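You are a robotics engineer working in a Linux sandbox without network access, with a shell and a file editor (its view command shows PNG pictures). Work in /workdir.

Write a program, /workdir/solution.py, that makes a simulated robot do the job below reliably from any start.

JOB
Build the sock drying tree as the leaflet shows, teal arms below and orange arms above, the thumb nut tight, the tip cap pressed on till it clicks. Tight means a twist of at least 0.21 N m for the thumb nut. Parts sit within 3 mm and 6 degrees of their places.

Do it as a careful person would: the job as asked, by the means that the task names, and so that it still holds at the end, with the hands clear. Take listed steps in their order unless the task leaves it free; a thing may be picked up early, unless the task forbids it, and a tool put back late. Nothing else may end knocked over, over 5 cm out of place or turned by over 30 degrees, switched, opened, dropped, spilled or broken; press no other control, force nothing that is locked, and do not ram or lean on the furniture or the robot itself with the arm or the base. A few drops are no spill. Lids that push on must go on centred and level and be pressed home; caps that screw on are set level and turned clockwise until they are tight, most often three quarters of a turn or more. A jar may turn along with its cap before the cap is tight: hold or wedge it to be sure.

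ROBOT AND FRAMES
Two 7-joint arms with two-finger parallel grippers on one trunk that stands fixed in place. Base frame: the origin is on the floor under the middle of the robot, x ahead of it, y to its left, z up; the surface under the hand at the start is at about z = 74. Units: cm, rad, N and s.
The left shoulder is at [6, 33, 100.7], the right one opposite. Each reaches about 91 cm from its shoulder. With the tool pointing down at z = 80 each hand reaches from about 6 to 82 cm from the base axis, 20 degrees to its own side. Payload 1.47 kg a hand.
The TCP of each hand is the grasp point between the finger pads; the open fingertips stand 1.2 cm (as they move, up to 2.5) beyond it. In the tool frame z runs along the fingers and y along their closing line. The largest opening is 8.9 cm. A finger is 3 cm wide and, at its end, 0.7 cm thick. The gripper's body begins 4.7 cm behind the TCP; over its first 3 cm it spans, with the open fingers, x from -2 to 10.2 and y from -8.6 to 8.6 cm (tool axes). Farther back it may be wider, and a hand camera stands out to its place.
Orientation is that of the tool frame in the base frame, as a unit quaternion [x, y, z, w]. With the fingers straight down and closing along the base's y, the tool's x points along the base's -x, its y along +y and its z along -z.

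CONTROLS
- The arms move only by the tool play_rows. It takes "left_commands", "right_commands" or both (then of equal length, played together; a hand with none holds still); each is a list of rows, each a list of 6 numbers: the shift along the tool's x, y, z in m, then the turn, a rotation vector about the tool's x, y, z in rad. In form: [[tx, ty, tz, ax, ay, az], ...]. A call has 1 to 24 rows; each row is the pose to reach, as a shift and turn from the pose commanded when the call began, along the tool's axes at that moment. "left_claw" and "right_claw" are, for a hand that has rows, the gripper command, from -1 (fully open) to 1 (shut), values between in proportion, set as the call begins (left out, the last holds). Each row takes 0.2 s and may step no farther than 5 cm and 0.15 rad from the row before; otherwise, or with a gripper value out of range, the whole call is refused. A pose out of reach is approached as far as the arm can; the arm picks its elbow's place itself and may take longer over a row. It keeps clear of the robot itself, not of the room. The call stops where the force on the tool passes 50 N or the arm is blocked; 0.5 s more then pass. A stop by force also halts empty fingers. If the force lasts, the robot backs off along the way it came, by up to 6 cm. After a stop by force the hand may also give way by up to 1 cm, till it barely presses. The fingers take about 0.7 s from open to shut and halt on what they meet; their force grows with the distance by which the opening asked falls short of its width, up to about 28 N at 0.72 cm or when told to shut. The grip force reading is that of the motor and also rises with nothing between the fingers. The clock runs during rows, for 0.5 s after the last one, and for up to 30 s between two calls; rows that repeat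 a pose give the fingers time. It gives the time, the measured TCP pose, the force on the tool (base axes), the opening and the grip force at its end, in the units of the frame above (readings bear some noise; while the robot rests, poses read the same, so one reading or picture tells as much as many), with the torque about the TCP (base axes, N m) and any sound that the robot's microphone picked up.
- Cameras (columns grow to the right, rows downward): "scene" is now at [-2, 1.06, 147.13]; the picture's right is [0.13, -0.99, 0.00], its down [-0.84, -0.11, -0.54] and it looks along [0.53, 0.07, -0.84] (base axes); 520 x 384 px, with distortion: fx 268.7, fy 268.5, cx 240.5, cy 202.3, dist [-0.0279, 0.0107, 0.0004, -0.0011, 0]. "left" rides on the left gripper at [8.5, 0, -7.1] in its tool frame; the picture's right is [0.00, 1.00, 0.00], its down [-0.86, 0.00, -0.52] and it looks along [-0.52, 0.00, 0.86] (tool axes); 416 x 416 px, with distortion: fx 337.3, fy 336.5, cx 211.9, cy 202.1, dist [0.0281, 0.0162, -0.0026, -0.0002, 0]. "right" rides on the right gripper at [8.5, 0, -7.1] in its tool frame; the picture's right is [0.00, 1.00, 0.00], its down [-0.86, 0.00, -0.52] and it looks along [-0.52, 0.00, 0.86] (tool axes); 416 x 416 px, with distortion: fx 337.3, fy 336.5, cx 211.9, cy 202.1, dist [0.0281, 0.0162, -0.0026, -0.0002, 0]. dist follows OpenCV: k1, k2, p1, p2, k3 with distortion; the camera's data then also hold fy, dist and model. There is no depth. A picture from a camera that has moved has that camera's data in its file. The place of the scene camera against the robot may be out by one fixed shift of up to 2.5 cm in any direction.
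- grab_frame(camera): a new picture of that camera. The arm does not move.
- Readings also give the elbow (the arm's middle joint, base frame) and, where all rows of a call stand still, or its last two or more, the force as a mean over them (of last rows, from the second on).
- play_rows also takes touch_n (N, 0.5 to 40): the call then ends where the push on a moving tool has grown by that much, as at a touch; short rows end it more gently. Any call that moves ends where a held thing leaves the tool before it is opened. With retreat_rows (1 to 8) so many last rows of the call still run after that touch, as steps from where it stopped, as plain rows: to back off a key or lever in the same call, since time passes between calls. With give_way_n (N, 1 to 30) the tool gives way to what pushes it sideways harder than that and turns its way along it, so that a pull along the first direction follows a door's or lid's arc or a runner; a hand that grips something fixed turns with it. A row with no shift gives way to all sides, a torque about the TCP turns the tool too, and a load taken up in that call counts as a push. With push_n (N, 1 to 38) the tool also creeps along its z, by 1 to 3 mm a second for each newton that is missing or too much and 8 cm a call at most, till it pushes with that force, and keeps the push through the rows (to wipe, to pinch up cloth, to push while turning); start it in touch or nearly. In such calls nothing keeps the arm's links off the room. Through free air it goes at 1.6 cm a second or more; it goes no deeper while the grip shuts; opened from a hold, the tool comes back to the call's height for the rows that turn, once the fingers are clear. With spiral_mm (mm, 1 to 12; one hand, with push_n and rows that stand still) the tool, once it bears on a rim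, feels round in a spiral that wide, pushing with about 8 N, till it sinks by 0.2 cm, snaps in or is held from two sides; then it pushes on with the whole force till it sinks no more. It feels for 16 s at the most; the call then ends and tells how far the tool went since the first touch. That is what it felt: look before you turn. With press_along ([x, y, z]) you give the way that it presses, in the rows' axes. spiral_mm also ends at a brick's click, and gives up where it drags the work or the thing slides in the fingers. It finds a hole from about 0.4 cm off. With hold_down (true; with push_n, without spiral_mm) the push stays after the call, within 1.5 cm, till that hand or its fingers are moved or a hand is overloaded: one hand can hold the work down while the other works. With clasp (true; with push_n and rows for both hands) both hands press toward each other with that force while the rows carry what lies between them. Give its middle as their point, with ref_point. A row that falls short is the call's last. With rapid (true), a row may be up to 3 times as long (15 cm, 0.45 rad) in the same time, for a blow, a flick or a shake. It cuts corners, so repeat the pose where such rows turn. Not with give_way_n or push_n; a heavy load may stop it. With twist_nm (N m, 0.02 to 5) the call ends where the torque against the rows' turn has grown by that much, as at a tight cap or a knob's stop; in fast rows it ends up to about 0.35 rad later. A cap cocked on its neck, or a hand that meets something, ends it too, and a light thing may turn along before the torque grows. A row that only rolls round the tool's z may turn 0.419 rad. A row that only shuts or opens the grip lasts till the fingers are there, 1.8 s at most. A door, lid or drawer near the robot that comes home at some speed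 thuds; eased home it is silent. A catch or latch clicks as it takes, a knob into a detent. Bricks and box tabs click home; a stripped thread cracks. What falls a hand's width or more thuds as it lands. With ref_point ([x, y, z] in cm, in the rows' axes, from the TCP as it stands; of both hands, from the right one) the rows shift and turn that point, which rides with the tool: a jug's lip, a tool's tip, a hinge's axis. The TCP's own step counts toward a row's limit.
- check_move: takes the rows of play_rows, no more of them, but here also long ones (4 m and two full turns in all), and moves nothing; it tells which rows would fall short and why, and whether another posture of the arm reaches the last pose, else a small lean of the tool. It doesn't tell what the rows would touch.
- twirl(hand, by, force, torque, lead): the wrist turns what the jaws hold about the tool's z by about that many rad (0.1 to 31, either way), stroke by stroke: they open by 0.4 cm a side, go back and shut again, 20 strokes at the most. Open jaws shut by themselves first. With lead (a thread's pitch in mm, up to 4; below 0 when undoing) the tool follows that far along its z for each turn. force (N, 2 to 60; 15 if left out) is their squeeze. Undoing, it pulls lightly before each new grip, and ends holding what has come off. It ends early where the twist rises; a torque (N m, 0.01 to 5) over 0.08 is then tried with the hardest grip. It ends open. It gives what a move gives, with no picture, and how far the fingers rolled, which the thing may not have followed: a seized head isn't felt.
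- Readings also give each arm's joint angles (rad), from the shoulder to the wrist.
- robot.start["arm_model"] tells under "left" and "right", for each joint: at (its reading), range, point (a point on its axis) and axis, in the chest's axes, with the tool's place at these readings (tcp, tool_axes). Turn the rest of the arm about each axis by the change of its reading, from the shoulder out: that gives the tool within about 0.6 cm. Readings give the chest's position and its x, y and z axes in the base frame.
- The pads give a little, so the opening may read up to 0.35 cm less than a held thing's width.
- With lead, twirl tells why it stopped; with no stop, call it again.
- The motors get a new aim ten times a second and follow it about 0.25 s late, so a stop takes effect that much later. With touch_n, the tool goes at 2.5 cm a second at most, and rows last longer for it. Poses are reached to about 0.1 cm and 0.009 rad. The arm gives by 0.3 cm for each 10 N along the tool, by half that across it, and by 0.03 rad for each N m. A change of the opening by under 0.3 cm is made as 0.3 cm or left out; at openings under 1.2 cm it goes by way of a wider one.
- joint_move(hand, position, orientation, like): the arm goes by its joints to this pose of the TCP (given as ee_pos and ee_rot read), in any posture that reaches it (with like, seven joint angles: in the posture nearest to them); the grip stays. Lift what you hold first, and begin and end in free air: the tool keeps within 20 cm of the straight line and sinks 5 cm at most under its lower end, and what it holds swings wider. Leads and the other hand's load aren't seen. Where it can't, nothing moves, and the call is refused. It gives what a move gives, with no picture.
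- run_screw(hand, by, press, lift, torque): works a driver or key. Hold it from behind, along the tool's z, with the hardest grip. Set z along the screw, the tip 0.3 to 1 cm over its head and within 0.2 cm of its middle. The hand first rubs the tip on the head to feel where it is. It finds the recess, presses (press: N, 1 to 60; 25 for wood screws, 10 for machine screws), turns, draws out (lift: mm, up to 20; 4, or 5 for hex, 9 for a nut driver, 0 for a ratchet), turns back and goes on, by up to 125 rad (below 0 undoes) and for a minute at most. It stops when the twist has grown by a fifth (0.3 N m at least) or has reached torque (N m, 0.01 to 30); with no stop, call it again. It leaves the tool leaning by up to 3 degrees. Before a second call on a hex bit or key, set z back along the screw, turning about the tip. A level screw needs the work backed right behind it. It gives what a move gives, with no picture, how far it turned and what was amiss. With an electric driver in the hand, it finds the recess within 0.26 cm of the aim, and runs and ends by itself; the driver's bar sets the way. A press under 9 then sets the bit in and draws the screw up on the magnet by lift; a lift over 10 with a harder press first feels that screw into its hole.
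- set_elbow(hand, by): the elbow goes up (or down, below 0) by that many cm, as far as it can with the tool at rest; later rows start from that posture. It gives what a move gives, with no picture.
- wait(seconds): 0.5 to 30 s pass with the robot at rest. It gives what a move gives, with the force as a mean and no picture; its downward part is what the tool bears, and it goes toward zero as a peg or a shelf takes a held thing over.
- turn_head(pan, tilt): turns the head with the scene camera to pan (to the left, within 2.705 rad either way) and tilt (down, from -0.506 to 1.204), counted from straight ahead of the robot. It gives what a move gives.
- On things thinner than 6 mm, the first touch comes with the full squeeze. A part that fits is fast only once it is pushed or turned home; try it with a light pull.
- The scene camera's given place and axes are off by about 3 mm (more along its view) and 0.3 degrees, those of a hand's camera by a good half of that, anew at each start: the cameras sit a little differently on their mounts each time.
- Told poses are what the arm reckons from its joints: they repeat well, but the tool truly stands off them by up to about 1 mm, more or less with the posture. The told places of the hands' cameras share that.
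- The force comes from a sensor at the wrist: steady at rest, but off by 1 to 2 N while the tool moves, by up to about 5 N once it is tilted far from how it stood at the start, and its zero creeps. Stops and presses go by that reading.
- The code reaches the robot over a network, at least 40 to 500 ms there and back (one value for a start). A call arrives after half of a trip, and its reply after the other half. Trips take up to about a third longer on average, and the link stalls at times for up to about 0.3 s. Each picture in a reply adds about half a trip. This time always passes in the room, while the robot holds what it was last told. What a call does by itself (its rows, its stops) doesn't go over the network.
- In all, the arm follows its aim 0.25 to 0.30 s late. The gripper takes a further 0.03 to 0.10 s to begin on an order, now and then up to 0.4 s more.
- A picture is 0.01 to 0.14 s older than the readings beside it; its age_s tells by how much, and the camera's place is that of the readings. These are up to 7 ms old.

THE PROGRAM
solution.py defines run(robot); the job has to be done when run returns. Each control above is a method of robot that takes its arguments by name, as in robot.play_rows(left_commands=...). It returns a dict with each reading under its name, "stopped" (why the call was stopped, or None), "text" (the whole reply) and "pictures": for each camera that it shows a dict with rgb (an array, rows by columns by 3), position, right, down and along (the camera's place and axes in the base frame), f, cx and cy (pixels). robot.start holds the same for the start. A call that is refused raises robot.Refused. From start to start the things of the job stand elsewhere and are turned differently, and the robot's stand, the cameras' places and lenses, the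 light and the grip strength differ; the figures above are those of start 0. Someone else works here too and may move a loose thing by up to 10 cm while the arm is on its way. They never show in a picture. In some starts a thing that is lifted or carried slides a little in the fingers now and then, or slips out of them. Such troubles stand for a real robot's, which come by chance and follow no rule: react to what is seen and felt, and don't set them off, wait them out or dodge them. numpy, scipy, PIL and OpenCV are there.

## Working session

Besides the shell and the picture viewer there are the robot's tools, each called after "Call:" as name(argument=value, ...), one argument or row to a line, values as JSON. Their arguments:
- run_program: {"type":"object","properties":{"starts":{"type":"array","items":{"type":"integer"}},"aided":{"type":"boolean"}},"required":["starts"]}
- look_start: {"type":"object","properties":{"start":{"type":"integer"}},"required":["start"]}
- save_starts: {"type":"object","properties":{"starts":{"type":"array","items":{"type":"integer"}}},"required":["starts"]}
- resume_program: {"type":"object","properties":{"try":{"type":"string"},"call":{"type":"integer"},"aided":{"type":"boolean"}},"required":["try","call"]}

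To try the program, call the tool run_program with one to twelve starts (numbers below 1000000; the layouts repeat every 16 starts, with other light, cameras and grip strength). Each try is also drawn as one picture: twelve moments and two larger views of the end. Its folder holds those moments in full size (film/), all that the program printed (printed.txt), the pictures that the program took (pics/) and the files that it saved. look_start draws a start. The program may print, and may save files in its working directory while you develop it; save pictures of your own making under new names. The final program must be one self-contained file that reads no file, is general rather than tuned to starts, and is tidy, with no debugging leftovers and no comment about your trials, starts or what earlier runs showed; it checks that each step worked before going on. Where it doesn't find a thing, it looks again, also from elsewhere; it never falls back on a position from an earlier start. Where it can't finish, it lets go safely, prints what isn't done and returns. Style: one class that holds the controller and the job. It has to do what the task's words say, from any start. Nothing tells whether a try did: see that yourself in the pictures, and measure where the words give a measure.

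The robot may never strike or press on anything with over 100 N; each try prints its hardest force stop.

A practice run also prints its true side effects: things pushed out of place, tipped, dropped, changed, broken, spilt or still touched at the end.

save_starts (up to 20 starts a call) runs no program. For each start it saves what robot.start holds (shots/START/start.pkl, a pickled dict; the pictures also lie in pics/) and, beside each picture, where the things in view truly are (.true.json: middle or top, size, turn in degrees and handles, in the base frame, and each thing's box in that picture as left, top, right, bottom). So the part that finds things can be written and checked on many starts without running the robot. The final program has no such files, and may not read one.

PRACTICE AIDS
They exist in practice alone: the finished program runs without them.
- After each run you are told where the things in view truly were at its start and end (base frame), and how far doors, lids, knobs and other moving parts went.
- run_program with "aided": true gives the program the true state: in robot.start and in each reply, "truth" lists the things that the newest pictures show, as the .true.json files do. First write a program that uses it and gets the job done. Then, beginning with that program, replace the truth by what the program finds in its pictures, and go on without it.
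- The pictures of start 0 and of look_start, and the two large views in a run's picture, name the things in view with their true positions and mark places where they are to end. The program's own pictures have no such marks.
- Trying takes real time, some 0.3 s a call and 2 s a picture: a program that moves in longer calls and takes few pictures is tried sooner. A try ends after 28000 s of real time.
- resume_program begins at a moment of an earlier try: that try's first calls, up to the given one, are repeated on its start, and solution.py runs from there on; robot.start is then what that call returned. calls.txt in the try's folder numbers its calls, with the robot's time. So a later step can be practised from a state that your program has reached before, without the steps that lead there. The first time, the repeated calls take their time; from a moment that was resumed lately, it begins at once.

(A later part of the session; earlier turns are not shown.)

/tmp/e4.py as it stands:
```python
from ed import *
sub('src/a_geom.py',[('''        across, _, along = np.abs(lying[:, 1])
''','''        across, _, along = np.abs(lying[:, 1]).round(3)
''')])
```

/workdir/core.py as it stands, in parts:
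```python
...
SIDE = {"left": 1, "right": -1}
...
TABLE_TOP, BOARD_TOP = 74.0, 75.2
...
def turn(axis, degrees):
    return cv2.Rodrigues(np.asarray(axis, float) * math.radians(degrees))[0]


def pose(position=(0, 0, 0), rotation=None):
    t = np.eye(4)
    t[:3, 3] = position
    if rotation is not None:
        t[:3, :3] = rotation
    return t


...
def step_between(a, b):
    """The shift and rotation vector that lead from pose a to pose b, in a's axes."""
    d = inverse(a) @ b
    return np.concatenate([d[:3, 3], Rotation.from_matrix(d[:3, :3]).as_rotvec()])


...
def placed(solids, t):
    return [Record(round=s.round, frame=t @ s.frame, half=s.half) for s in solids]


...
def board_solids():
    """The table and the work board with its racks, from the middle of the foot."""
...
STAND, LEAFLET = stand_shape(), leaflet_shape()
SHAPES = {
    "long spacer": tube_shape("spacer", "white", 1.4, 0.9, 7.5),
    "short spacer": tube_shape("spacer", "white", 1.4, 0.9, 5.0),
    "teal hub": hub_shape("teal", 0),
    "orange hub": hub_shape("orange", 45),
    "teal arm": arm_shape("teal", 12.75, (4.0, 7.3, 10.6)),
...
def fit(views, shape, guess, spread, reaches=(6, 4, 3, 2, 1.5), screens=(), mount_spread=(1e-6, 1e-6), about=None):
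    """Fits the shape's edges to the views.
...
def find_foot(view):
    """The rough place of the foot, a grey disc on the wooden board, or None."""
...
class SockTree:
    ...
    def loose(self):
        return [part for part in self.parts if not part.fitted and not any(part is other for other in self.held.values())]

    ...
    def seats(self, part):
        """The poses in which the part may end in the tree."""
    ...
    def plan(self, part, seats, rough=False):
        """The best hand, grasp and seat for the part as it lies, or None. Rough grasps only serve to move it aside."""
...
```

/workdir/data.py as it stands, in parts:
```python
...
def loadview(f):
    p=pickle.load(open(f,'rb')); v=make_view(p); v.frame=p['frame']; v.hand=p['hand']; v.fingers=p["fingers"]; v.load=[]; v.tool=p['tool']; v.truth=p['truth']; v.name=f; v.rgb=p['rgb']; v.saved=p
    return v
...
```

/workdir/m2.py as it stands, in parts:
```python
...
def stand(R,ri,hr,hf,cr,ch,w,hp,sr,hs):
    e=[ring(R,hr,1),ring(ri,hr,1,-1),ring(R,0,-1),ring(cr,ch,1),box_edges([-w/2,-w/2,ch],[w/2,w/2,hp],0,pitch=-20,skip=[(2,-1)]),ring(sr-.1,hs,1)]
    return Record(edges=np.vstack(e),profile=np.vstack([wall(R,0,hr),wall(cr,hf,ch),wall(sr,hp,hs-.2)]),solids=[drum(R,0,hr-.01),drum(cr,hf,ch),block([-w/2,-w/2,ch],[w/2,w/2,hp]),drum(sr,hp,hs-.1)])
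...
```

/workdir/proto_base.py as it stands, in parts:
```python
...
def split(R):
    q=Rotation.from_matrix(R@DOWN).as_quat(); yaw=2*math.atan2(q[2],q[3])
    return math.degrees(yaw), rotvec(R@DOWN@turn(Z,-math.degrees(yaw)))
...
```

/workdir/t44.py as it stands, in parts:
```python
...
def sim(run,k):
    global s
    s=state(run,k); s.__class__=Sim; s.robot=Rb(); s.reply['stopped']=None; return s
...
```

```bash
cd /workdir && cat src/f_build.py src/z_run.py; cat dev.py e4.py mk.py t44.py t30.py lg.sh
```

```text
    # ----------------------------------------------------------------- fitting

    def line_up(self, hand, part):
        """Holds the part over its way in, by what the cameras show; tells whether it does."""
        for measured in (False, True):
            over = pose(Z * 2) @ self.entry(part, self.stand @ part.seat)
            if not self.travel(hand, over @ inverse(part.grip)) or not self.holds(hand):
                return False
            if self.track_stand([self.check_grip(hand, from_side=part.shape.kind == "arm")]) or measured:
                break
            self.follow_stand(hand)
        seat = self.stand @ part.seat
        if not self.holds(hand) or self.held_way(hand, [seat]) is None or not part.grip_known and len(part.misses) < 4:
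            return False
        needed = min(self.descent(part, seat), LEAD_IN)
        return self.trim(hand, self.entry(part, seat) @ inverse(part.grip)) and self.arm_depth(hand, needed) == needed

    def sink(self, hand, caught, depth, pace):
        """Lowers the hand by depth, feeling for the hole if it stops about where the part should catch; tells whether it got down."""
        start, level, enough = self.aim[hand], self.tool(hand)[2, 3], max(caught, depth - 0.5)

        def sunk():
            return level - self.tool(hand)[2, 3]

        self.line(hand, pose(-Z * min(depth, caught + 0.2)) @ start, pace, touch_n=3)
        self.note("touch", caught=caught, depth=depth, first=sunk())
        if sunk() < 0.35:
            return False
        for attempt in range(3):
            if attempt:
                self.play(hand, [self.aim[hand]] * 2, push_n=2.5, spiral_mm=4, press_along=(-self.aim[hand][2, :3]).tolist())
                self.note("spiral", got=self.tool(hand)[:3, 3] - start[:3, 3], why=self.reply["stopped"])
            if self.holds(hand) and sunk() > caught:
                self.shift(hand, -Z * (depth - sunk()), 0.25, touch_n=6)
                self.note("sink", got=self.tool(hand)[:3, 3] - start[:3, 3], force=self.force(hand))
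            if not self.holds(hand) or sunk() > min(enough, caught + 0.6):
                break
        return self.holds(hand) and sunk() > enough

    def slide_in(self, hand, part, seat):
        """Lowers a part over the pole, or an arm's peg into its socket, as far as the hand can go."""
        travel = self.descent(part, seat)
        if part.shape.kind == "arm":
            return self.sink(hand, 1.0, travel, 0.15)
        if part.shape.kind == "nut":
            return self.sink(hand, 1.6, travel, 0.15)
        if part.shape.kind == "cap":
            return self.sink(hand, 1.2, travel - 0.15, 0.15)
        depth = self.arm_depth(hand, self.lowest(self.aim[hand], hand_balls(self.gap(hand) + 0.5), self.world(hand), travel))
        return self.sink(hand, min(depth - 0.25, LEAD_IN - 0.5), depth, 0.25)

    def confirm(self, hand, part):
        """Looks for the part at its seat, or higher up on the pole; tells whether it sits where it should."""
        self.set_gap(hand, WIDEST)
        views = [self.look(hand)]
        for heading in (90, 20, None):
            views[-1].load = placed(part.shape.solids, part.pose)
            if not self.track_stand(views[-1:]) and len(views) == 2:
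                self.follow_stand(hand)
            views[-1].load, seat = [], self.stand @ part.seat
            if part.shape.kind == "arm":
                guesses = [seat @ spin(Z, a) @ spin(Y, b) for a in (0, -3, 3, -6, 6) for b in (3, 0, 7, 12, -6)]
                spread = [0.08, 0.08, 0.1, 1, 3, 3]
            else:
                guesses = [pose(Z * up) @ seat for up in np.arange(0, self.entry(part, seat)[2, 3] - seat[2, 3], 0.3)]
                spread = [0.06, 0.06, 0.3, 2, 2, 3]
            result = best_fit(views, part.shape, guesses, spread, self.screens(part))
            filled, _, _ = coverage(views, [evidence(view, part.shape.colour, []) for view in views], part.shape, result.pose)
            seen = result.match > 0.6 and result.count > 20 and filled > (0.5 if len(views) > 1 else 0.7)
            self.note("confirm", step=step_between(seat, result.pose), match=result.match, count=result.count, filled=filled)
            if seen and sits_at(result.pose, seat):
                part.pose = result.pose
                return True
            view = heading and self.view_of(hand, self.middle(part), 22, SIDE[hand] * heading, 45)
            views += [view] if view else []
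        part.pose = result.pose if seen else None
        return False

    def install(self, hand, part, seat):
        """Brings the held part to its seat and lets go; tells whether it sits there."""
        part.seat = inverse(self.stand) @ seat
        tried = []
        for _ in range(4):
            ready, seat = self.line_up(hand, part), self.stand @ part.seat
            if ready and self.slide_in(hand, part, seat):
                self.let_go(hand, seat)
                if part.shape.kind == "nut":
                    self.run_down(part, THREAD_LENGTH)
                return self.confirm(hand, part)
            if not self.holds(hand):
                return False
            if ready:
                self.shift(hand, Z * (self.entry(part, seat)[2, 3] - (self.aim[hand] @ part.grip)[2, 3]), 0.5)
                continue
            tried.append(seat)
            seat = self.held_way(hand, [t for t in self.seats(part) if all(apart(t, other)[1] > 20 for other in tried)])
            if seat is None:
                break
            part.seat = inverse(self.stand) @ seat
        if self.holds(hand):
            self.put_down(hand)
        return False

    def hands_by_nearness(self):
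        return sorted(SIDE, key=lambda hand: np.linalg.norm(self.aim[hand][:3, 3] - self.stand[:3, 3]))

    def arms(self):
        """The fitted arms, the lower ones first."""
        return [part for part in self.fitted() if part.shape.kind == "arm"]

    def seat_of(self, arm, lead):
        """The arm's seat; that of an upper arm is turned anticlockwise by lead degrees."""
        return self.stand @ spin(Z, lead * (arm.shape.colour == "orange")) @ arm.seat

    def sideways(self, lead=0.0):
        """How far the middle of each fitted arm lies to the left of its seat."""
        return np.array([apply(inverse(self.seat_of(arm, lead)), self.middle(arm))[1] for arm in self.arms()])

    def measure_arms(self, play):
        """Measures the fitted arms from above, and gives those of the top four that aren't there any more.

        Once there are upper arms, the foot is taken to have turned by as much as the lower ones have, less play degrees.
        """
        hand, arms, before, gone = self.hands_by_nearness()[0], self.arms(), self.sideways(), []
        self.park(OTHER[hand])
        self.set_gap(hand, WIDEST)
        target = np.array([*self.stand[:2, 3], arms[-1].pose[2, 3]])
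        views = [self.view_of(hand, target, 34, SIDE[hand] * heading, 18) for heading in (20, 110)]
        views = [view for view in views if view is not None]
        if not views or not self.track_stand(views):
            self.follow_stand(hand)
        for arm in arms[::-1] if views else []:
            guesses = [arm.pose @ spin(Z, a) for a in (0, -3, 3, -6, 6, -9, 9, -12)]
            result = best_fit(views, arm.shape, guesses, [0.1, 0.1, 0.1, 1, 3, 3], self.screens(arm))
            filled, seen, _ = coverage(views, [evidence(view, arm.shape.colour, []) for view in views], arm.shape, result.pose)
            self.note("arm", match=result.match, filled=filled, step=step_between(self.stand @ arm.seat, result.pose))
            if result.match > 0.5:
                arm.pose = result.pose
            elif seen > 2 and filled < 0.5 and arm.name == arms[-1].name:
                gone.append(arm)
        if len(arms) > 4:
            radius = np.linalg.norm(self.middle(arms[0])[:2] - self.stand[:2, 3])
            turned = math.degrees(np.median((self.sideways() - before)[:4]) / radius)
            self.stand = self.stand @ spin(Z, turned - np.clip(turned, -play, play))
            self.note("foot", turned=turned, heading=heading_of(self.stand), sides=self.sideways())
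        return gone

    def straighten(self, lead, play):
        """Nips the arms until they point straight out, the upper ones lead degrees anticlockwise of that; gives those that are gone."""
        gone = self.measure_arms(play)
        for _ in range(6):
            errors = self.sideways(lead)
            self.note("sides", errors=errors)
            if gone or abs(errors[-4:].mean()) < 0.09 and np.abs(errors).max() < 0.18:
                break
            arm = self.arms()[np.abs(errors).argmax()]
            self.nip(arm, self.seat_of(arm, lead), np.abs(errors).max())
            gone = self.measure_arms(HUB_PLAY)
        return gone

    def nip(self, arm, seat, error):
        """Turns a fitted arm, which lies so far to one side, into line with its seat by shutting the fingers on it."""
        arm.pose = seat @ spin(Y, math.degrees(step_between(seat, arm.pose)[4]))
        plan = self.plan(arm, [seat])
        if plan is not None:
            plan.gap += 2 * error
            self.park(OTHER[plan.hand])
            self.set_gap(plan.hand, plan.gap)
            tool = arm.pose @ plan.grasp.tool
            if self.travel(plan.hand, tool @ pose(-Z * 5)) and self.close_on(plan.hand, tool, plan):
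                self.set_gap(plan.hand, plan.gap)
                self.back_off(plan.hand)
            else:
                arm.misses.append((plan.hand, tool))
            self.set_gap(plan.hand, WIDEST)

    def reach_top(self, level, gap):
        """Takes a hand, pointing straight down with this opening, to this height on the pole's axis; gives that hand."""
        options = [pose([*self.stand[:2, 3], level], turn(Z, heading) @ DOWN) for heading in range(0, 360, 30)]
        for hand in self.hands_by_nearness():
            self.park(OTHER[hand])
            self.set_gap(hand, gap)
            postures = [self.easy_posture(hand, pose(Z * 3) @ t) for t in options]
            for _, k in sorted((strain(q), k) for k, q in enumerate(postures) if q is not None):
                if self.travel(hand, pose(Z * 3) @ options[k]) and self.trim(hand, options[k]):
                    return hand
        raise RuntimeError("the top of the pole is out of reach")

    def wrist_room(self, hand):
        """How far the wrist may roll anticlockwise and clockwise."""
        joints = self.joints(hand)
        tool, _, axes = self.forward(hand, joints)
        angle = joints[6] * np.sign(axes[6] @ tool[:3, 2])
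        return -2.6 - angle, 2.6 - angle

    def twist(self, hand):
        return self.reply[hand + "_wrist_torque"][2]

    def reach_nut(self, nut, above=0.0):
        """Sets a hand's open fingers round the nut, which is so far above its seat; gives that hand."""
        return self.reach_top((self.stand @ nut.seat)[2, 3] + above + fingertip(nut.shape.width) - 0.35, NUT_GAP)

    def run_down(self, nut, above):
        """Turns the nut, which sits on its thread so far above its seat, down until it is snug. That lifts the drooping arms level."""
        hand = self.reach_nut(nut, above)
        end, stops = self.aim[hand][2, 3] - above, 0
        for _ in range(14):
            self.roll(hand, self.wrist_room(hand)[0])
            self.set_gap(hand, 0)
            left = max(0, self.aim[hand][2, 3] - end)
            self.roll(hand, self.wrist_room(hand)[1], min(THREAD_PITCH, left), twist_nm=0.1)
            stops = stops + 1 if self.reply["stopped"] else 0
            self.note("stroke", left=left, twist=self.twist(hand), force=self.force(hand), why=self.reply["stopped"])
            self.set_gap(hand, NUT_GAP)
            if left < 0.13 * stops:
                break
        for arm in self.arms():
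            arm.pose = pose(arm.pose[:3, 3], turn(Z, heading_of(arm.pose)))
        self.back_off(hand)

    def turn_tight(self, nut):
        """Turns the snug nut slowly until it bears more than the twist asked for."""
        hand = self.reach_nut(nut)
        for attempt in range(8):
            self.roll(hand, self.wrist_room(hand)[0] + 1 + 0.25 * attempt)
            self.set_gap(hand, 0)
            self.send(hand, [[0, 0, 0, 0, 0, 0.08 * k] for k in range(1, 22)], twist_nm=TIGHT + 0.04)
            self.note("turned", why=self.reply["stopped"])
            self.set_gap(hand, NUT_GAP)
            self.twist_borne = self.try_twist(hand)
            self.set_gap(hand, NUT_GAP)
            if self.twist_borne > TIGHT + 0.035:
                break
        self.back_off(hand)

    def slacken(self, nut):
        hand = self.reach_nut(nut)
        self.roll(hand, self.wrist_room(hand)[0] + 2.6)
        self.set_gap(hand, 0)
        self.send(hand, [[0, 0, 0, 0, 0, -0.11 * k] for k in range(1, 22)])
        self.twist_borne = 0.0
        self.set_gap(hand, NUT_GAP)
        self.back_off(hand)

    def tighten(self, nut):
        """Tightens the snug nut. It takes the upper arms along, so they are set straight first and measured afterwards."""
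        self.straighten(LATE_DRAG, play=0)
        self.turn_tight(nut)
        self.measure_arms(play=0)

    def true_up(self, nut, limit):
        """Undoes the nut and tightens it anew if an arm was last measured farther out of line than the limit."""
        for _ in range(2):
            if np.abs(self.sideways()).max() > limit:
                self.note("true up", sides=self.sideways())
                self.slacken(nut)
                self.straighten(EARLY_DRAG + LATE_DRAG, play=0)
                self.run_down(nut, 0)
                self.tighten(nut)

    def try_twist(self, hand):
        """Grips and turns little by little; gives the most twist that the nut bore."""
        zero, twists = self.twist(hand), [0.0]
        self.set_gap(hand, 0)
        while len(twists) < 16 and max(twists) < TIGHT + 0.045:
            self.roll(hand, 0.03 if twists[-1] > TIGHT - 0.05 else 0.055)
            twists.append(self.twist(hand) - zero)
        self.note("twists", twists=twists, zero=zero)
        return max(twists)

    def press_home(self, cap):
        """Presses the cap, which sits on the stud, with shut fingertips until it clicks; tells whether it is still there."""
        hand = self.reach_top((self.stand @ cap.seat)[2, 3] + cap.shape.height / 2 + fingertip(0) + 0.9, 0)
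        self.shift(hand, -Z * 1.5, 0.15, touch_n=3)
        for force in (12, 20, 28, 38, 38):
            if self.clicks == 0:
                self.play(hand, [self.aim[hand]] * 8, push_n=force, give_way_n=2)
                self.note("push", force=self.force(hand), at=self.tool(hand)[:3, 3], clicks=self.clicks)
        self.play(hand, [self.aim[hand]] * 8, push_n=1, give_way_n=2)
        self.shift(hand, Z * 4, 1.0)
        return self.confirm(hand, cap)

    # --------------------------------------------------------------------- job

    def choose(self, name):
        """The loose part of this name to take next: first one that is caught in the tree, then one on its side, which needs the most room there."""
< truncated lines 288-300 >
...hers, key=lambda other: np.linalg.norm(self.middle(other) - middle))[:2]:
            views = other.pose is not None and np.linalg.norm(self.middle(other) - middle) < 12 and self.inspect(other)
            if views and self.set_aside(other, views):
                return

    def clear_shadow(self):
        """Moves the parts that would lie under the arms out to where a hand can get at them."""
        spans = (0, 14.5), (45, 10.5), (90, 14.5), (135, 10.5)
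        arms = stack([placed([block([-reach, -0.5, -5], [reach, 0.5, 10])], self.stand @ spin(Z, a))[0] for a, reach in spans])
        for part in self.loose():
            if part.name != "teal arm" and part.pose is not None and clearance(np.array([[*self.middle(part), 2.0]]), arms) < 4:
                views = self.inspect(part)
                if views:
                    self.set_aside(part, views)

    def in_place(self, part):
        """Tells whether a part that counts as loose sits at a seat after all. A nut on its thread is turned down first."""
        if part.seat is None:
            return False
        seat = self.stand @ part.seat
        above = part.pose[2, 3] - seat[2, 3]
        if part.shape.kind == "nut" and self.on_pole(part.pose) and above < THREAD_LENGTH + 0.3:
            self.run_down(part, max(0, above))
            return self.confirm(self.hands_by_nearness()[0], part)
        return any(sits_at(part.pose, t) for t in self.seats(part) if apart(t, seat)[0] < 1)

    def add(self, name):
        """Puts a part of this name in its place in the tree."""
        for _ in range(14):
            part = self.choose(name)
            views = part and self.inspect(part)
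            if views and (self.in_place(part) or (plan := self.fetch(part, views)) and self.install(plan.hand, part, plan.seat)):
                part.fitted = True
                return part
        raise RuntimeError(f"the {name} could not be fitted")

    def add_cap(self, nut):
        """Sets the cap on, makes sure that no arm was pushed aside in fetching it, and presses it home."""
        cap = self.parts[-1]
        for _ in range(3):
            if not cap.fitted:
                self.clicks = 0
                self.add(cap.name)
                self.measure_arms(HUB_PLAY)
                self.true_up(nut, 0.28)
            cap.fitted = self.press_home(cap)
            if cap.fitted and self.clicks:
                return

    def add_arms(self, colour):
        """Fills the four sockets of a hub with the arms of its colour."""
        for _ in range(4):
            while sum(arm.shape.colour == colour for arm in self.arms()) < 4:
                self.add(colour + " arm")
            gone = self.straighten(EARLY_DRAG + LATE_DRAG, HUB_PLAY)
            if not gone:
                return
            for arm in gone:
                arm.fitted, arm.pose = False, None
        raise RuntimeError(f"the {colour} arms do not stay in their hub")

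    def build(self):
        self.survey()
        self.add("long spacer")
        self.add("teal hub")
        self.clear_shadow()
        self.add_arms("teal")
        self.add("lock disc")
        self.add("short spacer")
        self.add("orange hub")
        self.add_arms("orange")
        self.add("lock disc")
        nut = self.add("thumb nut")
        self.tighten(nut)
        self.true_up(nut, 0.24)
        self.add_cap(nut)

    def finish(self):
        """Lets go of anything still held, takes the hands away and tells what isn't done."""
        for hand in SIDE:
            if self.holds(hand):
                self.put_down(hand)
        for hand in SIDE:
            self.park(hand)
        undone = STEPS[len(self.fitted()):]
        if self.twist_borne < TIGHT:
            undone.append("tightening the thumb nut")
        if "tip cap" not in undone and not self.clicks:
            undone.append("clicking the tip cap home")
        print("Not done: " + ", ".join(undone) if undone else "The tree is built.")

    def note(self, tag, **values):
        pass


def run(robot):
    tree = SockTree(robot)
    try:
        tree.build()
    except Exception as trouble:
        print(f"Stopped: {trouble}")
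    tree.finish()
import pickle,time
np.set_printoptions(suppress=True,precision=2,linewidth=220)
T0=time.time()
class Dev(SockTree):
    n=0; truth=[]; SAVE=True
    def look(s,camera,tag=''):
        g=s.robot.grab_frame; box={}
        class R:
            def grab_frame(_,camera): box['r']=g(camera=camera); return box['r']
        rb=s.robot; s.robot=R()
        try: v=SockTree.look(s,camera)
        finally: s.robot=rb
        s.truth=box['r'].get('truth') or []
        if s.SAVE:
            p=dict(box['r']['pictures'][camera]); p.update(fitted=len(s.fitted()),held=s.held.get(camera) and (s.held[camera].name,s.held[camera].grip),stand=s.stand,truth=s.truth,hand=v.hand,white=s.white.get(camera),frame=v.frame,fingers=v.fingers,tool=getattr(v,'tool',None),t=s.reply['t'])
            pickle.dump(p,open(f'{s.n:03d}_{camera}{tag}.pkl','wb'))
        v.n=s.n; s.n+=1
        return v
    def rep(s,h,tag):
        l=s.reply; print(tag,l['t'],l[h+'_ee_pos'],'F',l[h+'_contact_force'],'T',l[h+'_wrist_torque'],'gap',l[h+'_finger_gap'],l[h+'_finger_force'],(l['stopped'] or '')[:110],[x for x in l['text'].split('\n') if not x.startswith(('left_','right_','chest','head','t:','left joints','right joints','stopped'))])
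    def note(s,tag,**k):
        def f(n,v):
            if n in('step','change','error'): v=np.array(v)*[1,1,1,57.3,57.3,57.3]
            if n=='text': return v[v.find('short:'):][:260]
            if isinstance(v,str): return v[20:90] if len(v)>30 else v
            if isinstance(v,(tuple,list,np.ndarray)): return '['+' '.join(f'{float(x):.2f}'.rstrip('0').rstrip('.') for x in v)+']'
            return f'{v:.2f}' if isinstance(v,float) else str(v)
        print(f' {time.time()-T0:.0f}/{time.process_time():.0f}',tag,' '.join(f'{n}={f(n,v)}' for n,v in k.items()))
    def send(s,hand,steps,gap=None,**o):
        Q=s.drift(hand,[s.aim[hand]@step_pose(x) for x in steps])[1:]
        ok=SockTree.send(s,hand,steps,gap,**o)
        if ok and len(Q)==len(steps):
            e=np.linalg.norm(s.arm_balls(hand,Q[-1])-s.arm_balls(hand,s.joints(hand)),axis=1)
            if e[2:].max()>1.5: print('   DRIFT',hand,s.robot.k,len(steps),e[0].round(1),e[2:].max().round(1),e[7:].max().round(1),Q[-1],s.joints(hand))
        if not ok and not {'touch_n','push_n','twist_nm'}&set(o): print('   PLAY failed',hand,s.robot.k,(s.reply['stopped'] or 'short')[:150],s.tool(hand)[:3,3],'gap',s.gap(hand))
        for x in s.reply['text'].split('\n'):
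            if x.startswith('heard'): print('  ',x,s.robot.k)
        return ok
    def travel(s,hand,goal):
        t=time.process_time(); ok=SockTree.travel(s,hand,goal)
        if time.process_time()-t>3: print('   slow travel',ok,round(time.process_time()-t),goal[:3,3])
        return ok
    def add(s,name):
        p=SockTree.add(s,name); show(s,p); print(f'== {len(s.fitted())} t={s.reply["t"]} calls={s.robot.k}')
        try: save(s,str(len(s.fitted())))
        except Exception as e: print(e)
        return p
    def tr(s,name):
        for t in s.truth:
            if name in t['name']: print('   truth',t['name'],t['centre'],t['yaw'],t['tilt'])
class Counter:
    def __init__(s,r): s.r=r; s.k=0; s.start=r.start; s.Refused=r.Refused
    def __getattr__(s,name):
        f=getattr(s.r,name)
        def g(**kw):
            s.k+=1; r=f(**kw)
            for x in r.get('text','').split('\n'):
                if any(w in x for w in('leant','ramm','struck','bump','blocked')) and name!='check_move': print('  LEAN',s.k,name,x[:140],r.get('left_ee_pos'),r.get('right_ee_pos'))
            return r
        return g
def save(s,tag):
    d={k:v for k,v in s.__dict__.items() if k!='robot'}; d['reply']={k:v for k,v in s.reply.items() if k!='pictures'}
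    pickle.dump((s.robot.k,d),open(f'state_{tag}.pk','wb'))
def restore(robot,f):
    s=Dev.__new__(Dev); k,d=pickle.load(open(f,'rb')); s.__dict__.update(d); s.robot=Counter(robot); s.robot.k=k
    for p in s.parts: p.shape=SHAPES[p.name]
    return s
def dstep(a,b): return step_between(a,b)*[1,1,1,57.3,57.3,57.3]
def show(s,p):
    sh=p.shape; c=apply(p.pose,[sh.length/2-.31,0,-.94]) if sh.kind=='arm' else p.pose[:3,3]
    T=[t for t in s.truth if all(w in t['name'] for w in p.name.split())]
    t=min(T,key=lambda t:np.linalg.norm(c-t['centre'])) if T else None
    print('   ',p.name,c,'yaw %.1f tilt %.1f'%(math.degrees(math.atan2(p.pose[1,0],p.pose[0,0])),math.degrees(math.acos(min(1,abs(p.pose[2,2]))))),'| truth',t and (t['centre'],t['yaw'],t['tilt']))
def tree(s):
    for t in s.truth:
        if abs(t['centre'][0]-s.stand[0,3])<12 and abs(t['centre'][1]-s.stand[1,3])<12 and t['centre'][2]>80: print('  ',t['name'],np.array(t['centre'])-s.stand[:3,3]*[1,1,0],t['yaw'],t['tilt'])
import traceback,sys,io
def run(robot):
    log=open('log.txt','w',buffering=1); out=sys.stdout; sys.stdout=log
    s=Dev(Counter(robot)); err=''
    try: s.build()
    except Exception: err=traceback.format_exc(); print(err)
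    try:
        s.follow_stand('left' if s.aim['left'][1,3]<40 else 'right'); tree(s)
    except Exception: print(traceback.format_exc())
    sys.stdout=out; s.finish(); print(err[-300:],f'real {time.time()-T0:.0f} cpu {time.process_time():.0f} twist {s.twist_borne:.2f}')
import sys,glob,ast,re
src=''.join(open(f).read() for f in sorted(glob.glob('/workdir/src/[a-y]_*.py')))
open('/workdir/core.py','w').write(src)
if len(sys.argv)>1:
    out=src+'\n'+open('/workdir/dev.py').read()+'\n'+open(sys.argv[1]).read()
else:
    src=src[:src.index('\n    def note(self')]
    out=''.join(l for l in src.splitlines(True) if not l.strip().startswith('self.note('))+open('/workdir/src/z_run.py').read()
    assert 'note' not in out
    tree=ast.parse(out)
    words=re.findall(r'\w+',out)
    for n in ast.walk(tree):
        if isinstance(n,ast.FunctionDef):
            if words.count(n.name)<2 and n.name not in('__init__','run'): print('unused function',n.name)
            loads={x.id for x in ast.walk(n) if isinstance(x,ast.Name) and isinstance(x.ctx,ast.Load)}
            for v in ({x.id for x in ast.walk(n) if isinstance(x,ast.Name) and isinstance(x.ctx,ast.Store)}|{a.arg for a in n.args.args})-loads-{'_','self'}: print('unused',v,'in',n.name)
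    for n in tree.body:
        if isinstance(n,ast.Assign):
            for x in ast.walk(n.targets[0]):
                if isinstance(x,ast.Name) and words.count(x.id)<2: print('unused const',x.id)
    print(len(out.splitlines()),'lines, longest',max(map(len,out.splitlines())))
open('/workdir/solution.py','w').write(out)
compile(out,'solution.py','exec')
from t30 import *
class Sim(SockTree):
    def route(s,h,g): return next(s.routes(h,s.aim[h],s.joints(h),g),None)
    def play(s,h,poses,gap=None,**o):
        for t in poses:
            q=s.solve(h,t,s.joints(h))
            if q is None: print('short'); return False
            put(s,h,t,gap,q)
        return True
    def note(s,tag,**k): print('  ',tag,k)
class Rb:
    Refused=KeyError
    def joint_move(_,hand,position,like,orientation):
        put(s,hand,pose(position,Rotation.from_quat(orientation).as_matrix()),None,np.array(like)); print('  joint_move',np.array(like)); return s.reply
def sim(run,k):
    global s
    s=state(run,k); s.__class__=Sim; s.robot=Rb(); s.reply['stopped']=None; return s
if __name__=='__main__':
  s=sim('032_start54',15); print(np.array(s.model['right']['range']).T)
  for h in SIDE: put(s,h,home(h),WIDEST)
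  for n in range(132,137):
    v=loadview(f'runs/032_start54/{n}_right.pkl'); s.reply['right_finger_gap']=WIDEST if n>133 else 3
    print(n,v.tool[:3,3],v.tool[:3,2],s.travel('right',v.tool),s.joints('right'),s.easy_posture('right',v.tool))
  t=time.time(); print(s.travel('right',home('right')),time.time()-t,s.joints('right'))
  print(clearance(moved(s.load_balls('right'),s.aim['right']),s.world('right')))
  for n in range(137,149):
    v=loadview(glob.glob(f'runs/032_start54/{n}_*.pkl')[0]); print(n,v.hand,v.tool[:3,3],v.tool[:3,2])
from data import *
import sys,time
def state(run,k):
    _,d=pickle.load(open(f'runs/{run}/state_{k}.pk','rb')); s=SockTree.__new__(SockTree); s.__dict__.update(d)
    for p in s.parts: p.shape=SHAPES[p.name]
    return s
def put(s,h,t,gap=None,q=None):
    q=s.easy_posture(h,t) if q is None else q
    s.aim[h]=t; s.reply[h+'_joint angles']=q; s.reply[h+'_ee_pos']=t[:3,3]; s.reply[h+'_ee_rot']=Rotation.from_matrix(t[:3,:3]).as_quat()
    if gap is not None: s.reply[h+'_finger_gap']=gap
def home(h): return pose([40, SIDE[h] * 42, 112], turn(Z, SIDE[h] * 60) @ DOWN)
if __name__=='__main__':
    s=state('029_start45',5)
    p=pickle.load(open(sorted(glob.glob('runs/029_start45/*.pkl'))[85],'rb'))
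    T=[t for t in p['truth'] if 'teal clip' in t['name'] and t['centre'][2]<82][0]; print(T)
    part=[p for p in s.loose() if p.name=='teal arm'][0]; sh=part.shape
    part.pose=pose(T['centre'],turn(Z,T['yaw']))@pose([-(sh.length/2-.31),0,.94]); part.misses=[]
    print(s.middle(part),s.stand[:3,3])
    for h in SIDE: put(s,h,home(h),WIDEST)
    pl=s.plan(part,s.rests(part,s.middle(part)),rough=True); h=pl.hand
    tool=part.pose@pl.grasp.tool; print(h,tool)
    s.reply[h+'_finger_gap']=pl.gap
    W=s.world(h)
    print([round(clearance(moved(s.load_balls(h),tool@pose(-Z*b)),W),2) for b in range(0,24,2)])
    print('route in',next(s.routes(h,s.aim[h],s.joints(h),tool@pose(-Z*5)),None) is not None)
    goal=tool@pose(-Z*5); print('easy',s.easy_posture(h,goal),'from home',s.solve(h,goal,s.joints(h)),'home',s.joints(h))
    print(np.array(s.model[h]['range']))
    for z in (100,110): print(s.solve(h,pose(Z*(z-86))@goal,s.joints(h)),s.easy_posture(h,pose(Z*(z-86))@goal))
    for roll in (50,-50):
        stage=pose(Z*max(0,112-goal[2,3]))@goal@spin(Z,roll); q=s.easy_posture(h,stage); t=time.time()
        print(roll,q,q is not None and any(s.routes(h,stage,q,goal)),any(s.routes(h,s.aim[h],s.joints(h),stage)),time.time()-t)
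    put(s,h,tool,1.0); L=s.headroom(h,part); print("lift",L); put(s,h,pose(Z*L)@tool,1.0); s.take(part,pl)
    print('held clearance',[round(clearance(moved(s.load_balls(h),pose(Z*b)@tool),s.world(h)),2) for b in range(0,24,2)])
    rest=s.held_way(h,s.rests(part,s.aim[h][:3,3])); print(rest)
    t=time.time(); print('out',any(s.routes(h,s.aim[h],s.joints(h),pose(Z*4)@rest@inverse(part.grip))),time.time()-t)
#!/bin/bash
# unusual lines of a run's log
grep -v "^ST\|stand match=0.[6-9]\|stand match=1\|confirm step\|^    \|grip views=. match=0.[6-9]\|grip views=. match=1\| sink got\| touch caught\|stroke left\| arm match=0.[5-9]\| arm match=1\|heard: thud\|twirl why=st rose\|^   [a-z]* [a-z]* .*\] .* [0-9]*$\| push force\|heard: snap\|follow match=0.[6-9]" runs/$1/log.txt | sed 's/why=.*//' | cut -c1-${2:-140}
```

```bash
cd /workdir && sed -n 284,304p src/f_build.py; cat data.py ed.py; head -30 runs/048_start101/log.txt | cut -c1-200; ls runs/048_start101 | head -50
```

```text
    # --------------------------------------------------------------------- job

    def choose(self, name):
        """The loose part of this name to take next: first one that is caught in the tree, then one on its side, which needs the most room there."""
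        def known():
            return [part for part in self.loose() if part.name == name and part.pose is not None]

        if self.missing() or not known():
            self.look_again()
        return min(known(), default=None, key=lambda part: (self.middle(part)[2] < BOARD_TOP + 9, len(part.misses) // 2, abs(part.pose[2, 2]) > 0.7,
                                                           np.linalg.norm(self.middle(part) - self.stand[:3, 3])))

    def make_room(self, part):
        """Moves aside a loose part that lies next to this one."""
        middle = self.middle(part)
        others = [other for other in self.loose() if other is not part and other.pose is not None]
        for other in sorted(others, key=lambda other: np.linalg.norm(self.middle(other) - middle))[:2]:
            views = other.pose is not None and np.linalg.norm(self.middle(other) - middle) < 12 and self.inspect(other)
            if views and self.set_aside(other, views):
                return

from core import *
import pickle,glob,json
np.set_printoptions(suppress=True,precision=2,linewidth=220)
def loadview(f):
    p=pickle.load(open(f,'rb')); v=make_view(p); v.frame=p['frame']; v.hand=p['hand']; v.fingers=p["fingers"]; v.load=[]; v.tool=p['tool']; v.truth=p['truth']; v.name=f; v.rgb=p['rgb']; v.saved=p
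    return v
def survey(n):
    d=sorted(glob.glob(f'runs/*_start{n}'))[0]; cal=pickle.load(open(d+'/cal.pk','rb'))
    vs=[loadview(f) for f in sorted(glob.glob(d+'/*.pkl'))]
    for v in vs:
        if v.hand: v.frame=v.told@cal['err'][v.hand]
    return vs,cal,json.load(open(f'shots/{n%16}/pics/000_scene.true.json'))['things']
def sheet(ims,f='v/a.png',W=1600):
    rows=[];cur=[];w=0
    for i in ims:
        if w+i.shape[1]>W and cur: rows.append(cur);cur=[];w=0
        cur.append(i);w+=i.shape[1]
    rows.append(cur); out=[]
    for r in rows:
        H=max(i.shape[0] for i in r); out.append(np.hstack([np.pad(i,((0,H-i.shape[0]),(0,0),(0,0))) for i in r]))
    W=max(a.shape[1] for a in out)
    cv2.imwrite(f,np.vstack([np.pad(a,((0,0),(0,W-a.shape[1]),(0,0))) for a in out]))
def overlay(view,items,sc=3,pad=15,crop=True,gamma=.75):
    px=[expected_edges(view,s,t,()).pixels for s,t in items]; allp=np.vstack(px) if px else np.zeros((0,2))
    H,W=view.image.shape[:2]
    if crop and len(allp): lo=np.clip(allp.min(0)-pad,0,[W,H]).astype(int);hi=np.clip(allp.max(0)+pad,0,[W,H]).astype(int)
    else: lo=np.array([0,0]);hi=np.array([W,H])
    im=(255*(view.rgb[lo[1]:hi[1],lo[0]:hi[0],::-1]/255)**gamma).astype(np.uint8)
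    im=cv2.resize(im,None,fx=sc,fy=sc,interpolation=cv2.INTER_CUBIC)
    for q in allp:
        c=(q-lo+0.5)*sc-0.5; cv2.circle(im,(int(c[0]*16),int(c[1]*16)),10,(0,0,255),-1,cv2.LINE_AA,4)
    return np.ascontiguousarray(im[::-1,::-1]) if view.hand else im
def sub(f,pairs):
    s=open(f).read()
    for a,b in pairs:
        assert s.count(a)==1,(f,a,s.count(a))
        s=s.replace(a,b)
    open(f,'w').write(s)
def method(f,name,new):
    """replace a whole method (or append after another with name '+after')"""
    import re
    s=open(f).read(); add=name.startswith('+'); name=name.lstrip('+')
    m=re.search(r'^    def '+name+r'\(.*?(?=^    def |^    # ---|\Z)',s,re.S|re.M); assert m,name
    new=new.strip('\n')+'\n'; last=m.end()==len(s)
    body=(m.group(0).rstrip('\n')+'\n\n' if add else '')+(new if new.strip() else '')
    if body and not last: body+='\n'
    open(f,'w').write(s[:m.start()]+body+s[m.end():])
 127/62 pick name=long spacer hand=left at=[62.35 13.99 78.94] grasp=[-0.29 -0.17 3.98] tilt=15 cost=0.93
 147/62 grip views=1 match=0.86 count=85 change=[-0.02 0.03 -0.12 0.75 -0.05 0.09]
 147/62 stand match=0.98 count=227 shift=[-0.09 -0.02 -0.09]
 153/62 touch caught=4.15 depth=13.20 first=4.37
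 170/62 sink got=[-0.04 0.06 -13.21] force=[-0.4 -0.3 0.2]
 173/62 stand match=0.91 count=342 shift=[-0.04 0.03 -0.17]
 174/63 confirm step=[0.06 0.08 0.42 -0.52 0.02 0] match=0.74 count=81 filled=1.04
    long spacer [49.83 -1.84 82.66] yaw -75.0 tilt 0.5 | truth ([49.9, -1.8, 81.9], 104.0, 0)
== 1 t=180.3 calls=99
 183/66 no plan name=teal hub at=[60.53 36.19 75.93] axis=[-0.01 0 1]
 184/67 pick name=teal hub hand=left at=[60.53 36.19 75.93] grasp=[0 0 1.94] tilt=0 cost=3.30
 204/68 grip views=1 match=0.94 count=156 change=[0.14 0.07 -0.04 -0.01 -0.13 0.07]
 211/68 put down name=teal hub at=[59.86 33.16 75.89]
 221/72 no plan name=teal hub at=[59.92 33.14 75.92] axis=[-0 0 1]
 222/74 pick name=teal hub hand=left at=[59.92 33.14 75.92] grasp=[0 0 1.94] tilt=0 cost=3.50
 241/74 grip views=1 match=0.94 count=147 change=[0.07 0.05 -0.06 0.2 0.09 0.01]
 248/75 put down name=teal hub at=[59.85 33.2 75.88]
 258/79 no plan name=teal hub at=[59.93 33.19 75.92] axis=[-0 0.01 1]
 260/80 pick name=teal hub hand=left at=[59.93 33.19 75.92] grasp=[0 0 1.94] tilt=0 cost=4.28
 276/81 grip views=1 match=0.95 count=146 change=[0.03 0.08 -0.07 0.35 -0.19 0.04]
 283/81 put down name=teal hub at=[59.9 33.19 75.87]
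 293/86 no plan name=teal hub at=[59.96 33.17 75.91] axis=[-0 0 1]
 296/88 pick name=teal hub hand=left at=[59.96 33.17 75.91] grasp=[0 0 1.94] tilt=0 cost=5.02
 311/89 grip views=1 match=0.92 count=156 change=[-0.06 0.05 -0.07 -0.01 0.24 -0.21]
 317/89 put down name=teal hub at=[59.83 33.15 75.89]
 327/93 no plan name=teal hub at=[59.93 33.15 75.93] axis=[-0 0 1]
 330/96 pick name=teal hub hand=left at=[59.93 33.15 75.93] grasp=[0 0 1.94] tilt=0 cost=5.74
 345/97 grip views=1 match=0.95 count=147 change=[-0.01 0.02 -0.04 0.11 0.15 -0.22]
 352/97 put down name=teal hub at=[59.84 33.21 75.88]
 362/101 no plan name=teal hub at=[59.92 33.16 75.93] axis=[-0 0 1]
000_scene.pkl
001_left.pkl
002_left.pkl
003_left.pkl
004_left.pkl
005_left.pkl
006_left.pkl
007_left.pkl
008_left.pkl
009_left.pkl
010_left.pkl
011_right.pkl
012_right.pkl
013_right.pkl
014_right.pkl
015_right.pkl
016_right.pkl
017_right.pkl
018_right.pkl
019_right.pkl
020_right.pkl
021_left.pkl
022_left.pkl
023_left.pkl
024_left.pkl
025_left.pkl
026_left.pkl
027_left.pkl
028_left.pkl
029_left.pkl
030_left.pkl
031_left.pkl
032_left.pkl
033_left.pkl
034_left.pkl
035_left.pkl
036_left.pkl
037_left.pkl
038_left.pkl
039_left.pkl
040_left.pkl
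041_left.pkl
042_left.pkl
043_left.pkl
044_left.pkl
045_left.pkl
046_left.pkl
047_left.pkl
048_left.pkl
049_left.pkl
```

```bash
cd /workdir && python3 mk.py e4.py && cat > t70.py <<'E'
from t44 import *
import t44
s=sim('048_start101',1)
print(s.stand[:3,3], s.board[:3,3], {h:step_between(np.eye(4),s.mount_error[h])*[1,1,1,57,57,57] for h in SIDE})
part=[p for p in s.loose() if p.name=='teal hub'][0]
print(part.pose[:3,3])
print(s.plan(part,s.seats(part)))
g=s.ground; s.ground=placed(board_solids(),pose(-Z*0.3)@s.board)
print(s.plan(part,s.seats(part)))
E
python3 -u t70.py
```

```text
[49.74 -1.8  75.54] [49.87 -1.81 75.54] {'left': array([-0.1 ,  0.14, -0.08,  0.18,  0.03,  0.14]), 'right': array([ 0.11,  0.07,  0.21, -0.16, -0.32,  0.03])}
[60.57 36.18 75.9 ]
None
namespace(cost=np.float64(2.1232340014535347), hand='left', flip=array([[1., 0., 0., 0.],
       [0., 1., 0., 0.],
       [0., 0., 1., 0.],
       [0., 0., 0., 1.]]), grasp=namespace(tool=array([[ 0.68, -0.71,  0.18,  0.23],
       [-0.68, -0.71, -0.18, -0.23],
       [ 0.26,  0.  , -0.97,  1.87],
       [ 0.  ,  0.  ,  0.  ,  1.  ]]), pinch=array([[ 0.68, -0.71,  0.18,  0.  ],
       [-0.68, -0.71, -0.18,  0.  ],
       [ 0.26,  0.  , -0.97,  0.  ],
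       [ 0.  ,  0.  ,  0.  ,  1.  ]]), width=5.8, cost=np.float64(2.2399999999999998), rough=False), gap=7.6, seat=array([[ 1.  , -0.  ,  0.  , 49.74],
       [ 0.  ,  1.  ,  0.  , -1.8 ],
       [ 0.  ,  0.  ,  1.  , 86.79],
       [ 0.  ,  0.  ,  0.  ,  1.  ]]))
```

```bash
cd /workdir && cat > t71.py <<'E'
from data import *
import sys
def cal(run,hand,zs,ms=(0.2,0.23)):
    fs=sorted(glob.glob(f'runs/{run}/*_{hand}.pkl'))
    vs=[loadview(f) for f in fs[:10]]
    views=[v for v in vs if v.saved['white'] is None]; scan=[v for v in vs if v.saved['white'] is not None][:4]
    for v in views: v.frame=v.told
    st=views[0].saved['stand'].copy(); st[2,3]=BOARD_TOP
    foot=find_foot(views[0])
    guess=fit(views,STAND,st if foot is None else pose(foot),[1,1,zs[0],0.1,0.1,0.1],(24,16,10,6)).pose
    r=fit(views,STAND,guess,[0.3,0.3,zs[1],0.1,0.1,0.1],(8,6,4,3,2,1.5,1.5),mount_spread=ms)
    return r,guess,len(views)
if __name__=='__main__':
  for run in sys.argv[1:]:
    for hand in SIDE:
        out=[]
        for zs in ((0.1,0.05),(0.005,0.005),(0.005,0.5)):
            r,g,n=cal(run,hand,zs)
            out.append(f"{g[2,3]:.2f} {r.pose[:3,3]} m{r.match:.2f} {r.mount[:3,3]}")
        print(run[-3:],hand[0],n,' | '.join(out))
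E
python3 -u t71.py $(cd runs; ls -d 048_* 046_* | head -9)
```

```text
t17 l 6 75.38 [39.89  8.1  75.36] m0.85 [-0.06  0.12  0.27] | 75.20 [39.9  8.1 75.2] m0.85 [-0.06  0.07  0.42] | 75.20 [39.89  8.1  75.32] m0.85 [-0.06  0.11  0.31]
t17 r 6 75.52 [39.83  8.24 75.4 ] m0.85 [0.19 0.09 0.17] | 75.20 [39.85  8.24 75.2 ] m0.85 [0.2  0.02 0.35] | 75.20 [39.85  8.24 75.24] m0.85 [0.2  0.04 0.31]
t26 l 6 75.13 [39.54  3.31 75.16] m0.92 [-0.02  0.05 -0.16] | 75.20 [39.54  3.31 75.2 ] m0.92 [-0.02  0.07 -0.2 ] | 75.20 [39.54  3.31 75.19] m0.92 [-0.02  0.07 -0.19]
t26 r 6 75.44 [39.71  3.26 75.34] m0.87 [ 0.14  0.24 -0.07] | 75.20 [39.72  3.26 75.2 ] m0.87 [0.14 0.19 0.05] | 75.20 [39.72  3.26 75.2 ] m0.87 [0.14 0.19 0.05]
t81 l 6 75.46 [39.83  8.24 75.38] m0.95 [-0.02 -0.06 -0.4 ] | 75.20 [39.84  8.24 75.21] m0.95 [-0.02 -0.12 -0.24] | 75.20 [39.84  8.24 75.28] m0.95 [-0.02 -0.1  -0.3 ]
t81 r 6 75.34 [39.81  8.23 75.3 ] m0.92 [ 0.01  0.07 -0.04] | 75.20 [39.82  8.23 75.2 ] m0.92 [0.01 0.04 0.05] | 75.20 [39.82  8.23 75.25] m0.92 [0.01 0.06 0.01]
t83 l 6 75.42 [44.85  8.14 75.33] m0.89 [-0.15  0.01 -0.1 ] | 75.20 [44.86  8.14 75.2 ] m0.89 [-0.15 -0.03  0.01] | 75.20 [44.86  8.14 75.2 ] m0.89 [-0.15 -0.03  0.01]
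t83 r 6 75.32 [44.87  8.21 75.28] m0.94 [-0.08  0.04 -0.15] | 75.20 [44.88  8.21 75.2 ] m0.94 [-0.07  0.01 -0.08] | 75.20 [44.88  8.21 75.24] m0.94 [-0.08  0.02 -0.11]
t86 l 6 75.48 [39.86  3.29 75.41] m0.92 [-0.06 -0.11 -0.22] | 75.21 [39.88  3.29 75.21] m0.92 [-0.06 -0.18 -0.03] | 75.21 [39.87  3.29 75.32] m0.92 [-0.06 -0.14 -0.14]
t86 r 6 75.33 [39.77  3.27 75.29] m0.94 [-0.07  0.2   0.04] | 75.20 [39.78  3.27 75.2 ] m0.94 [-0.07  0.17  0.12] | 75.20 [39.78  3.27 75.23] m0.93 [-0.07  0.18  0.1 ]
t87 l 6 75.54 [44.75  8.22 75.43] m0.90 [0.02 0.15 0.16] | 75.20 [44.77  8.22 75.21] m0.89 [0.02 0.07 0.37] | 75.20 [44.76  8.22 75.3 ] m0.89 [0.02 0.11 0.28]
t87 r 6 75.07 [44.79  8.23 75.14] m0.88 [-0.08  0.29  0.07] | 75.20 [44.79  8.24 75.2 ] m0.88 [-0.08  0.31  0.01] | 75.20 [44.78  8.24 75.23] m0.88 [-0.08  0.32 -0.02]
t88 l 6 75.43 [39.74  3.13 75.38] m0.94 [-0.09  0.11  0.15] | 75.20 [39.76  3.14 75.21] m0.94 [-0.09  0.04  0.31] | 75.20 [39.75  3.14 75.32] m0.94 [-0.08  0.09  0.21]
t88 r 6 75.08 [39.75  3.17 75.13] m0.95 [ 0.05  0.11 -0.27] | 75.20 [39.75  3.17 75.2 ] m0.95 [ 0.04  0.13 -0.33] | 75.20 [39.75  3.17 75.19] m0.95 [ 0.04  0.13 -0.33]
t89 l 6 75.47 [49.76  3.2  75.38] m0.84 [-0.15  0.14  0.24] | 75.20 [49.78  3.2  75.2 ] m0.84 [-0.16  0.08  0.4 ] | 75.20 [49.77  3.2  75.27] m0.84 [-0.16  0.1   0.35]
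t89 r 6 75.45 [49.76  3.15 75.39] m0.80 [0.16 0.17 0.02] | 75.20 [49.78  3.15 75.2 ] m0.80 [0.17 0.11 0.19] | 75.20 [49.77  3.15 75.3 ] m0.80 [0.16 0.14 0.1 ]
t90 l 6 75.34 [39.68  3.09 75.31] m0.91 [-0.04 -0.05  0.01] | 75.20 [39.7   3.09 75.2 ] m0.91 [-0.04 -0.08  0.11] | 75.20 [39.69  3.09 75.26] m0.91 [-0.04 -0.06  0.05]
t90 r 6 75.50 [39.79  3.15 75.4 ] m0.93 [-0.02  0.05  0.06] | 75.21 [39.81  3.15 75.21] m0.93 [-0.02 -0.01  0.24] | 75.21 [39.8   3.15 75.27] m0.93 [-0.02  0.01  0.18]
```

```bash
cd /workdir && cat > t72.py <<'E'
from t71 import *
res={0:[],1:[],2:[]}
for run in sys.argv[1:]:
    allv=[loadview(f) for f in sorted(glob.glob(f'runs/{run}/*_[lr]*.pkl'))]
    for hand in SIDE:
        cals=[cal(run,hand,zs,ms)[0] for zs,ms in (((0.1,0.05),(0.2,0.23)),((0.005,0.005),(0.2,0.23)),((0.005,0.05),(0.2,0.23)))]
        vs=[v for v in allv if v.hand==hand and not v.saved['held']]
        for key,name in (('teal hub','teal hub'),('orange hub','orange hub'),('thumb','thumb nut'),('lock','lock disc')):
            groups={}
            for v in vs:
                for t in v.truth:
                    if all(w in t['name'] for w in key.split()) and t['centre'][2]<80 and t['tilt']<2 and np.linalg.norm(v.frame[:3,3]-t['centre'])<25:
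                        groups.setdefault((tuple(t['centre']),t['yaw']),[]).append(v)
            for (c,yaw),g in groups.items():
                if len(g)<3: continue
                g=g[-3:]; line=f'{run[-3:]} {hand[0]} {name[:8]} {c}'
                for k,r in enumerate(cals):
                    for v in g: v.frame=v.told@r.mount
                    f=max((fit(g,SHAPES[name],pose(c,turn(Z,a)),[.3,.3,.3,3,3,10],(8,6,4,3,2,1.5)) for a in ((yaw,yaw+45) if 'hub' in name else (0,))),key=lambda f:f.match)
                    e=f.pose[:3,3]-c; line+=f' {e}'
                    if f.match>0.6: res[k].append([*e,['teal hub','orange hub','thumb nut','lock disc'].index(name)])
for k in res:
    a=np.array(res[k]); print(k,len(a),'mean',a[:,:3].mean(0).round(3),'sd',a[:,:3].std(0).round(3),'max',np.abs(a[:,:3]).max(0),[a[a[:,3]==j,2].mean().round(2) for j in range(4)])
E
python3 -u t72.py $(cd runs; ls -d 048_* 046_* )
```

```text
0 67 mean [-0.03 -0.   -0.02] sd [0.05 0.05 0.07] max [0.17 0.14 0.19] [np.float64(-0.06), np.float64(-0.03), np.float64(0.02), np.float64(-0.01)]
1 67 mean [-0.04 -0.   -0.1 ] sd [0.06 0.05 0.04] max [0.18 0.13 0.24] [np.float64(-0.12), np.float64(-0.12), np.float64(-0.08), np.float64(-0.1)]
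2 67 mean [-0.04 -0.   -0.09] sd [0.06 0.05 0.04] max [0.17 0.13 0.24] [np.float64(-0.11), np.float64(-0.1), np.float64(-0.06), np.float64(-0.08)]
```

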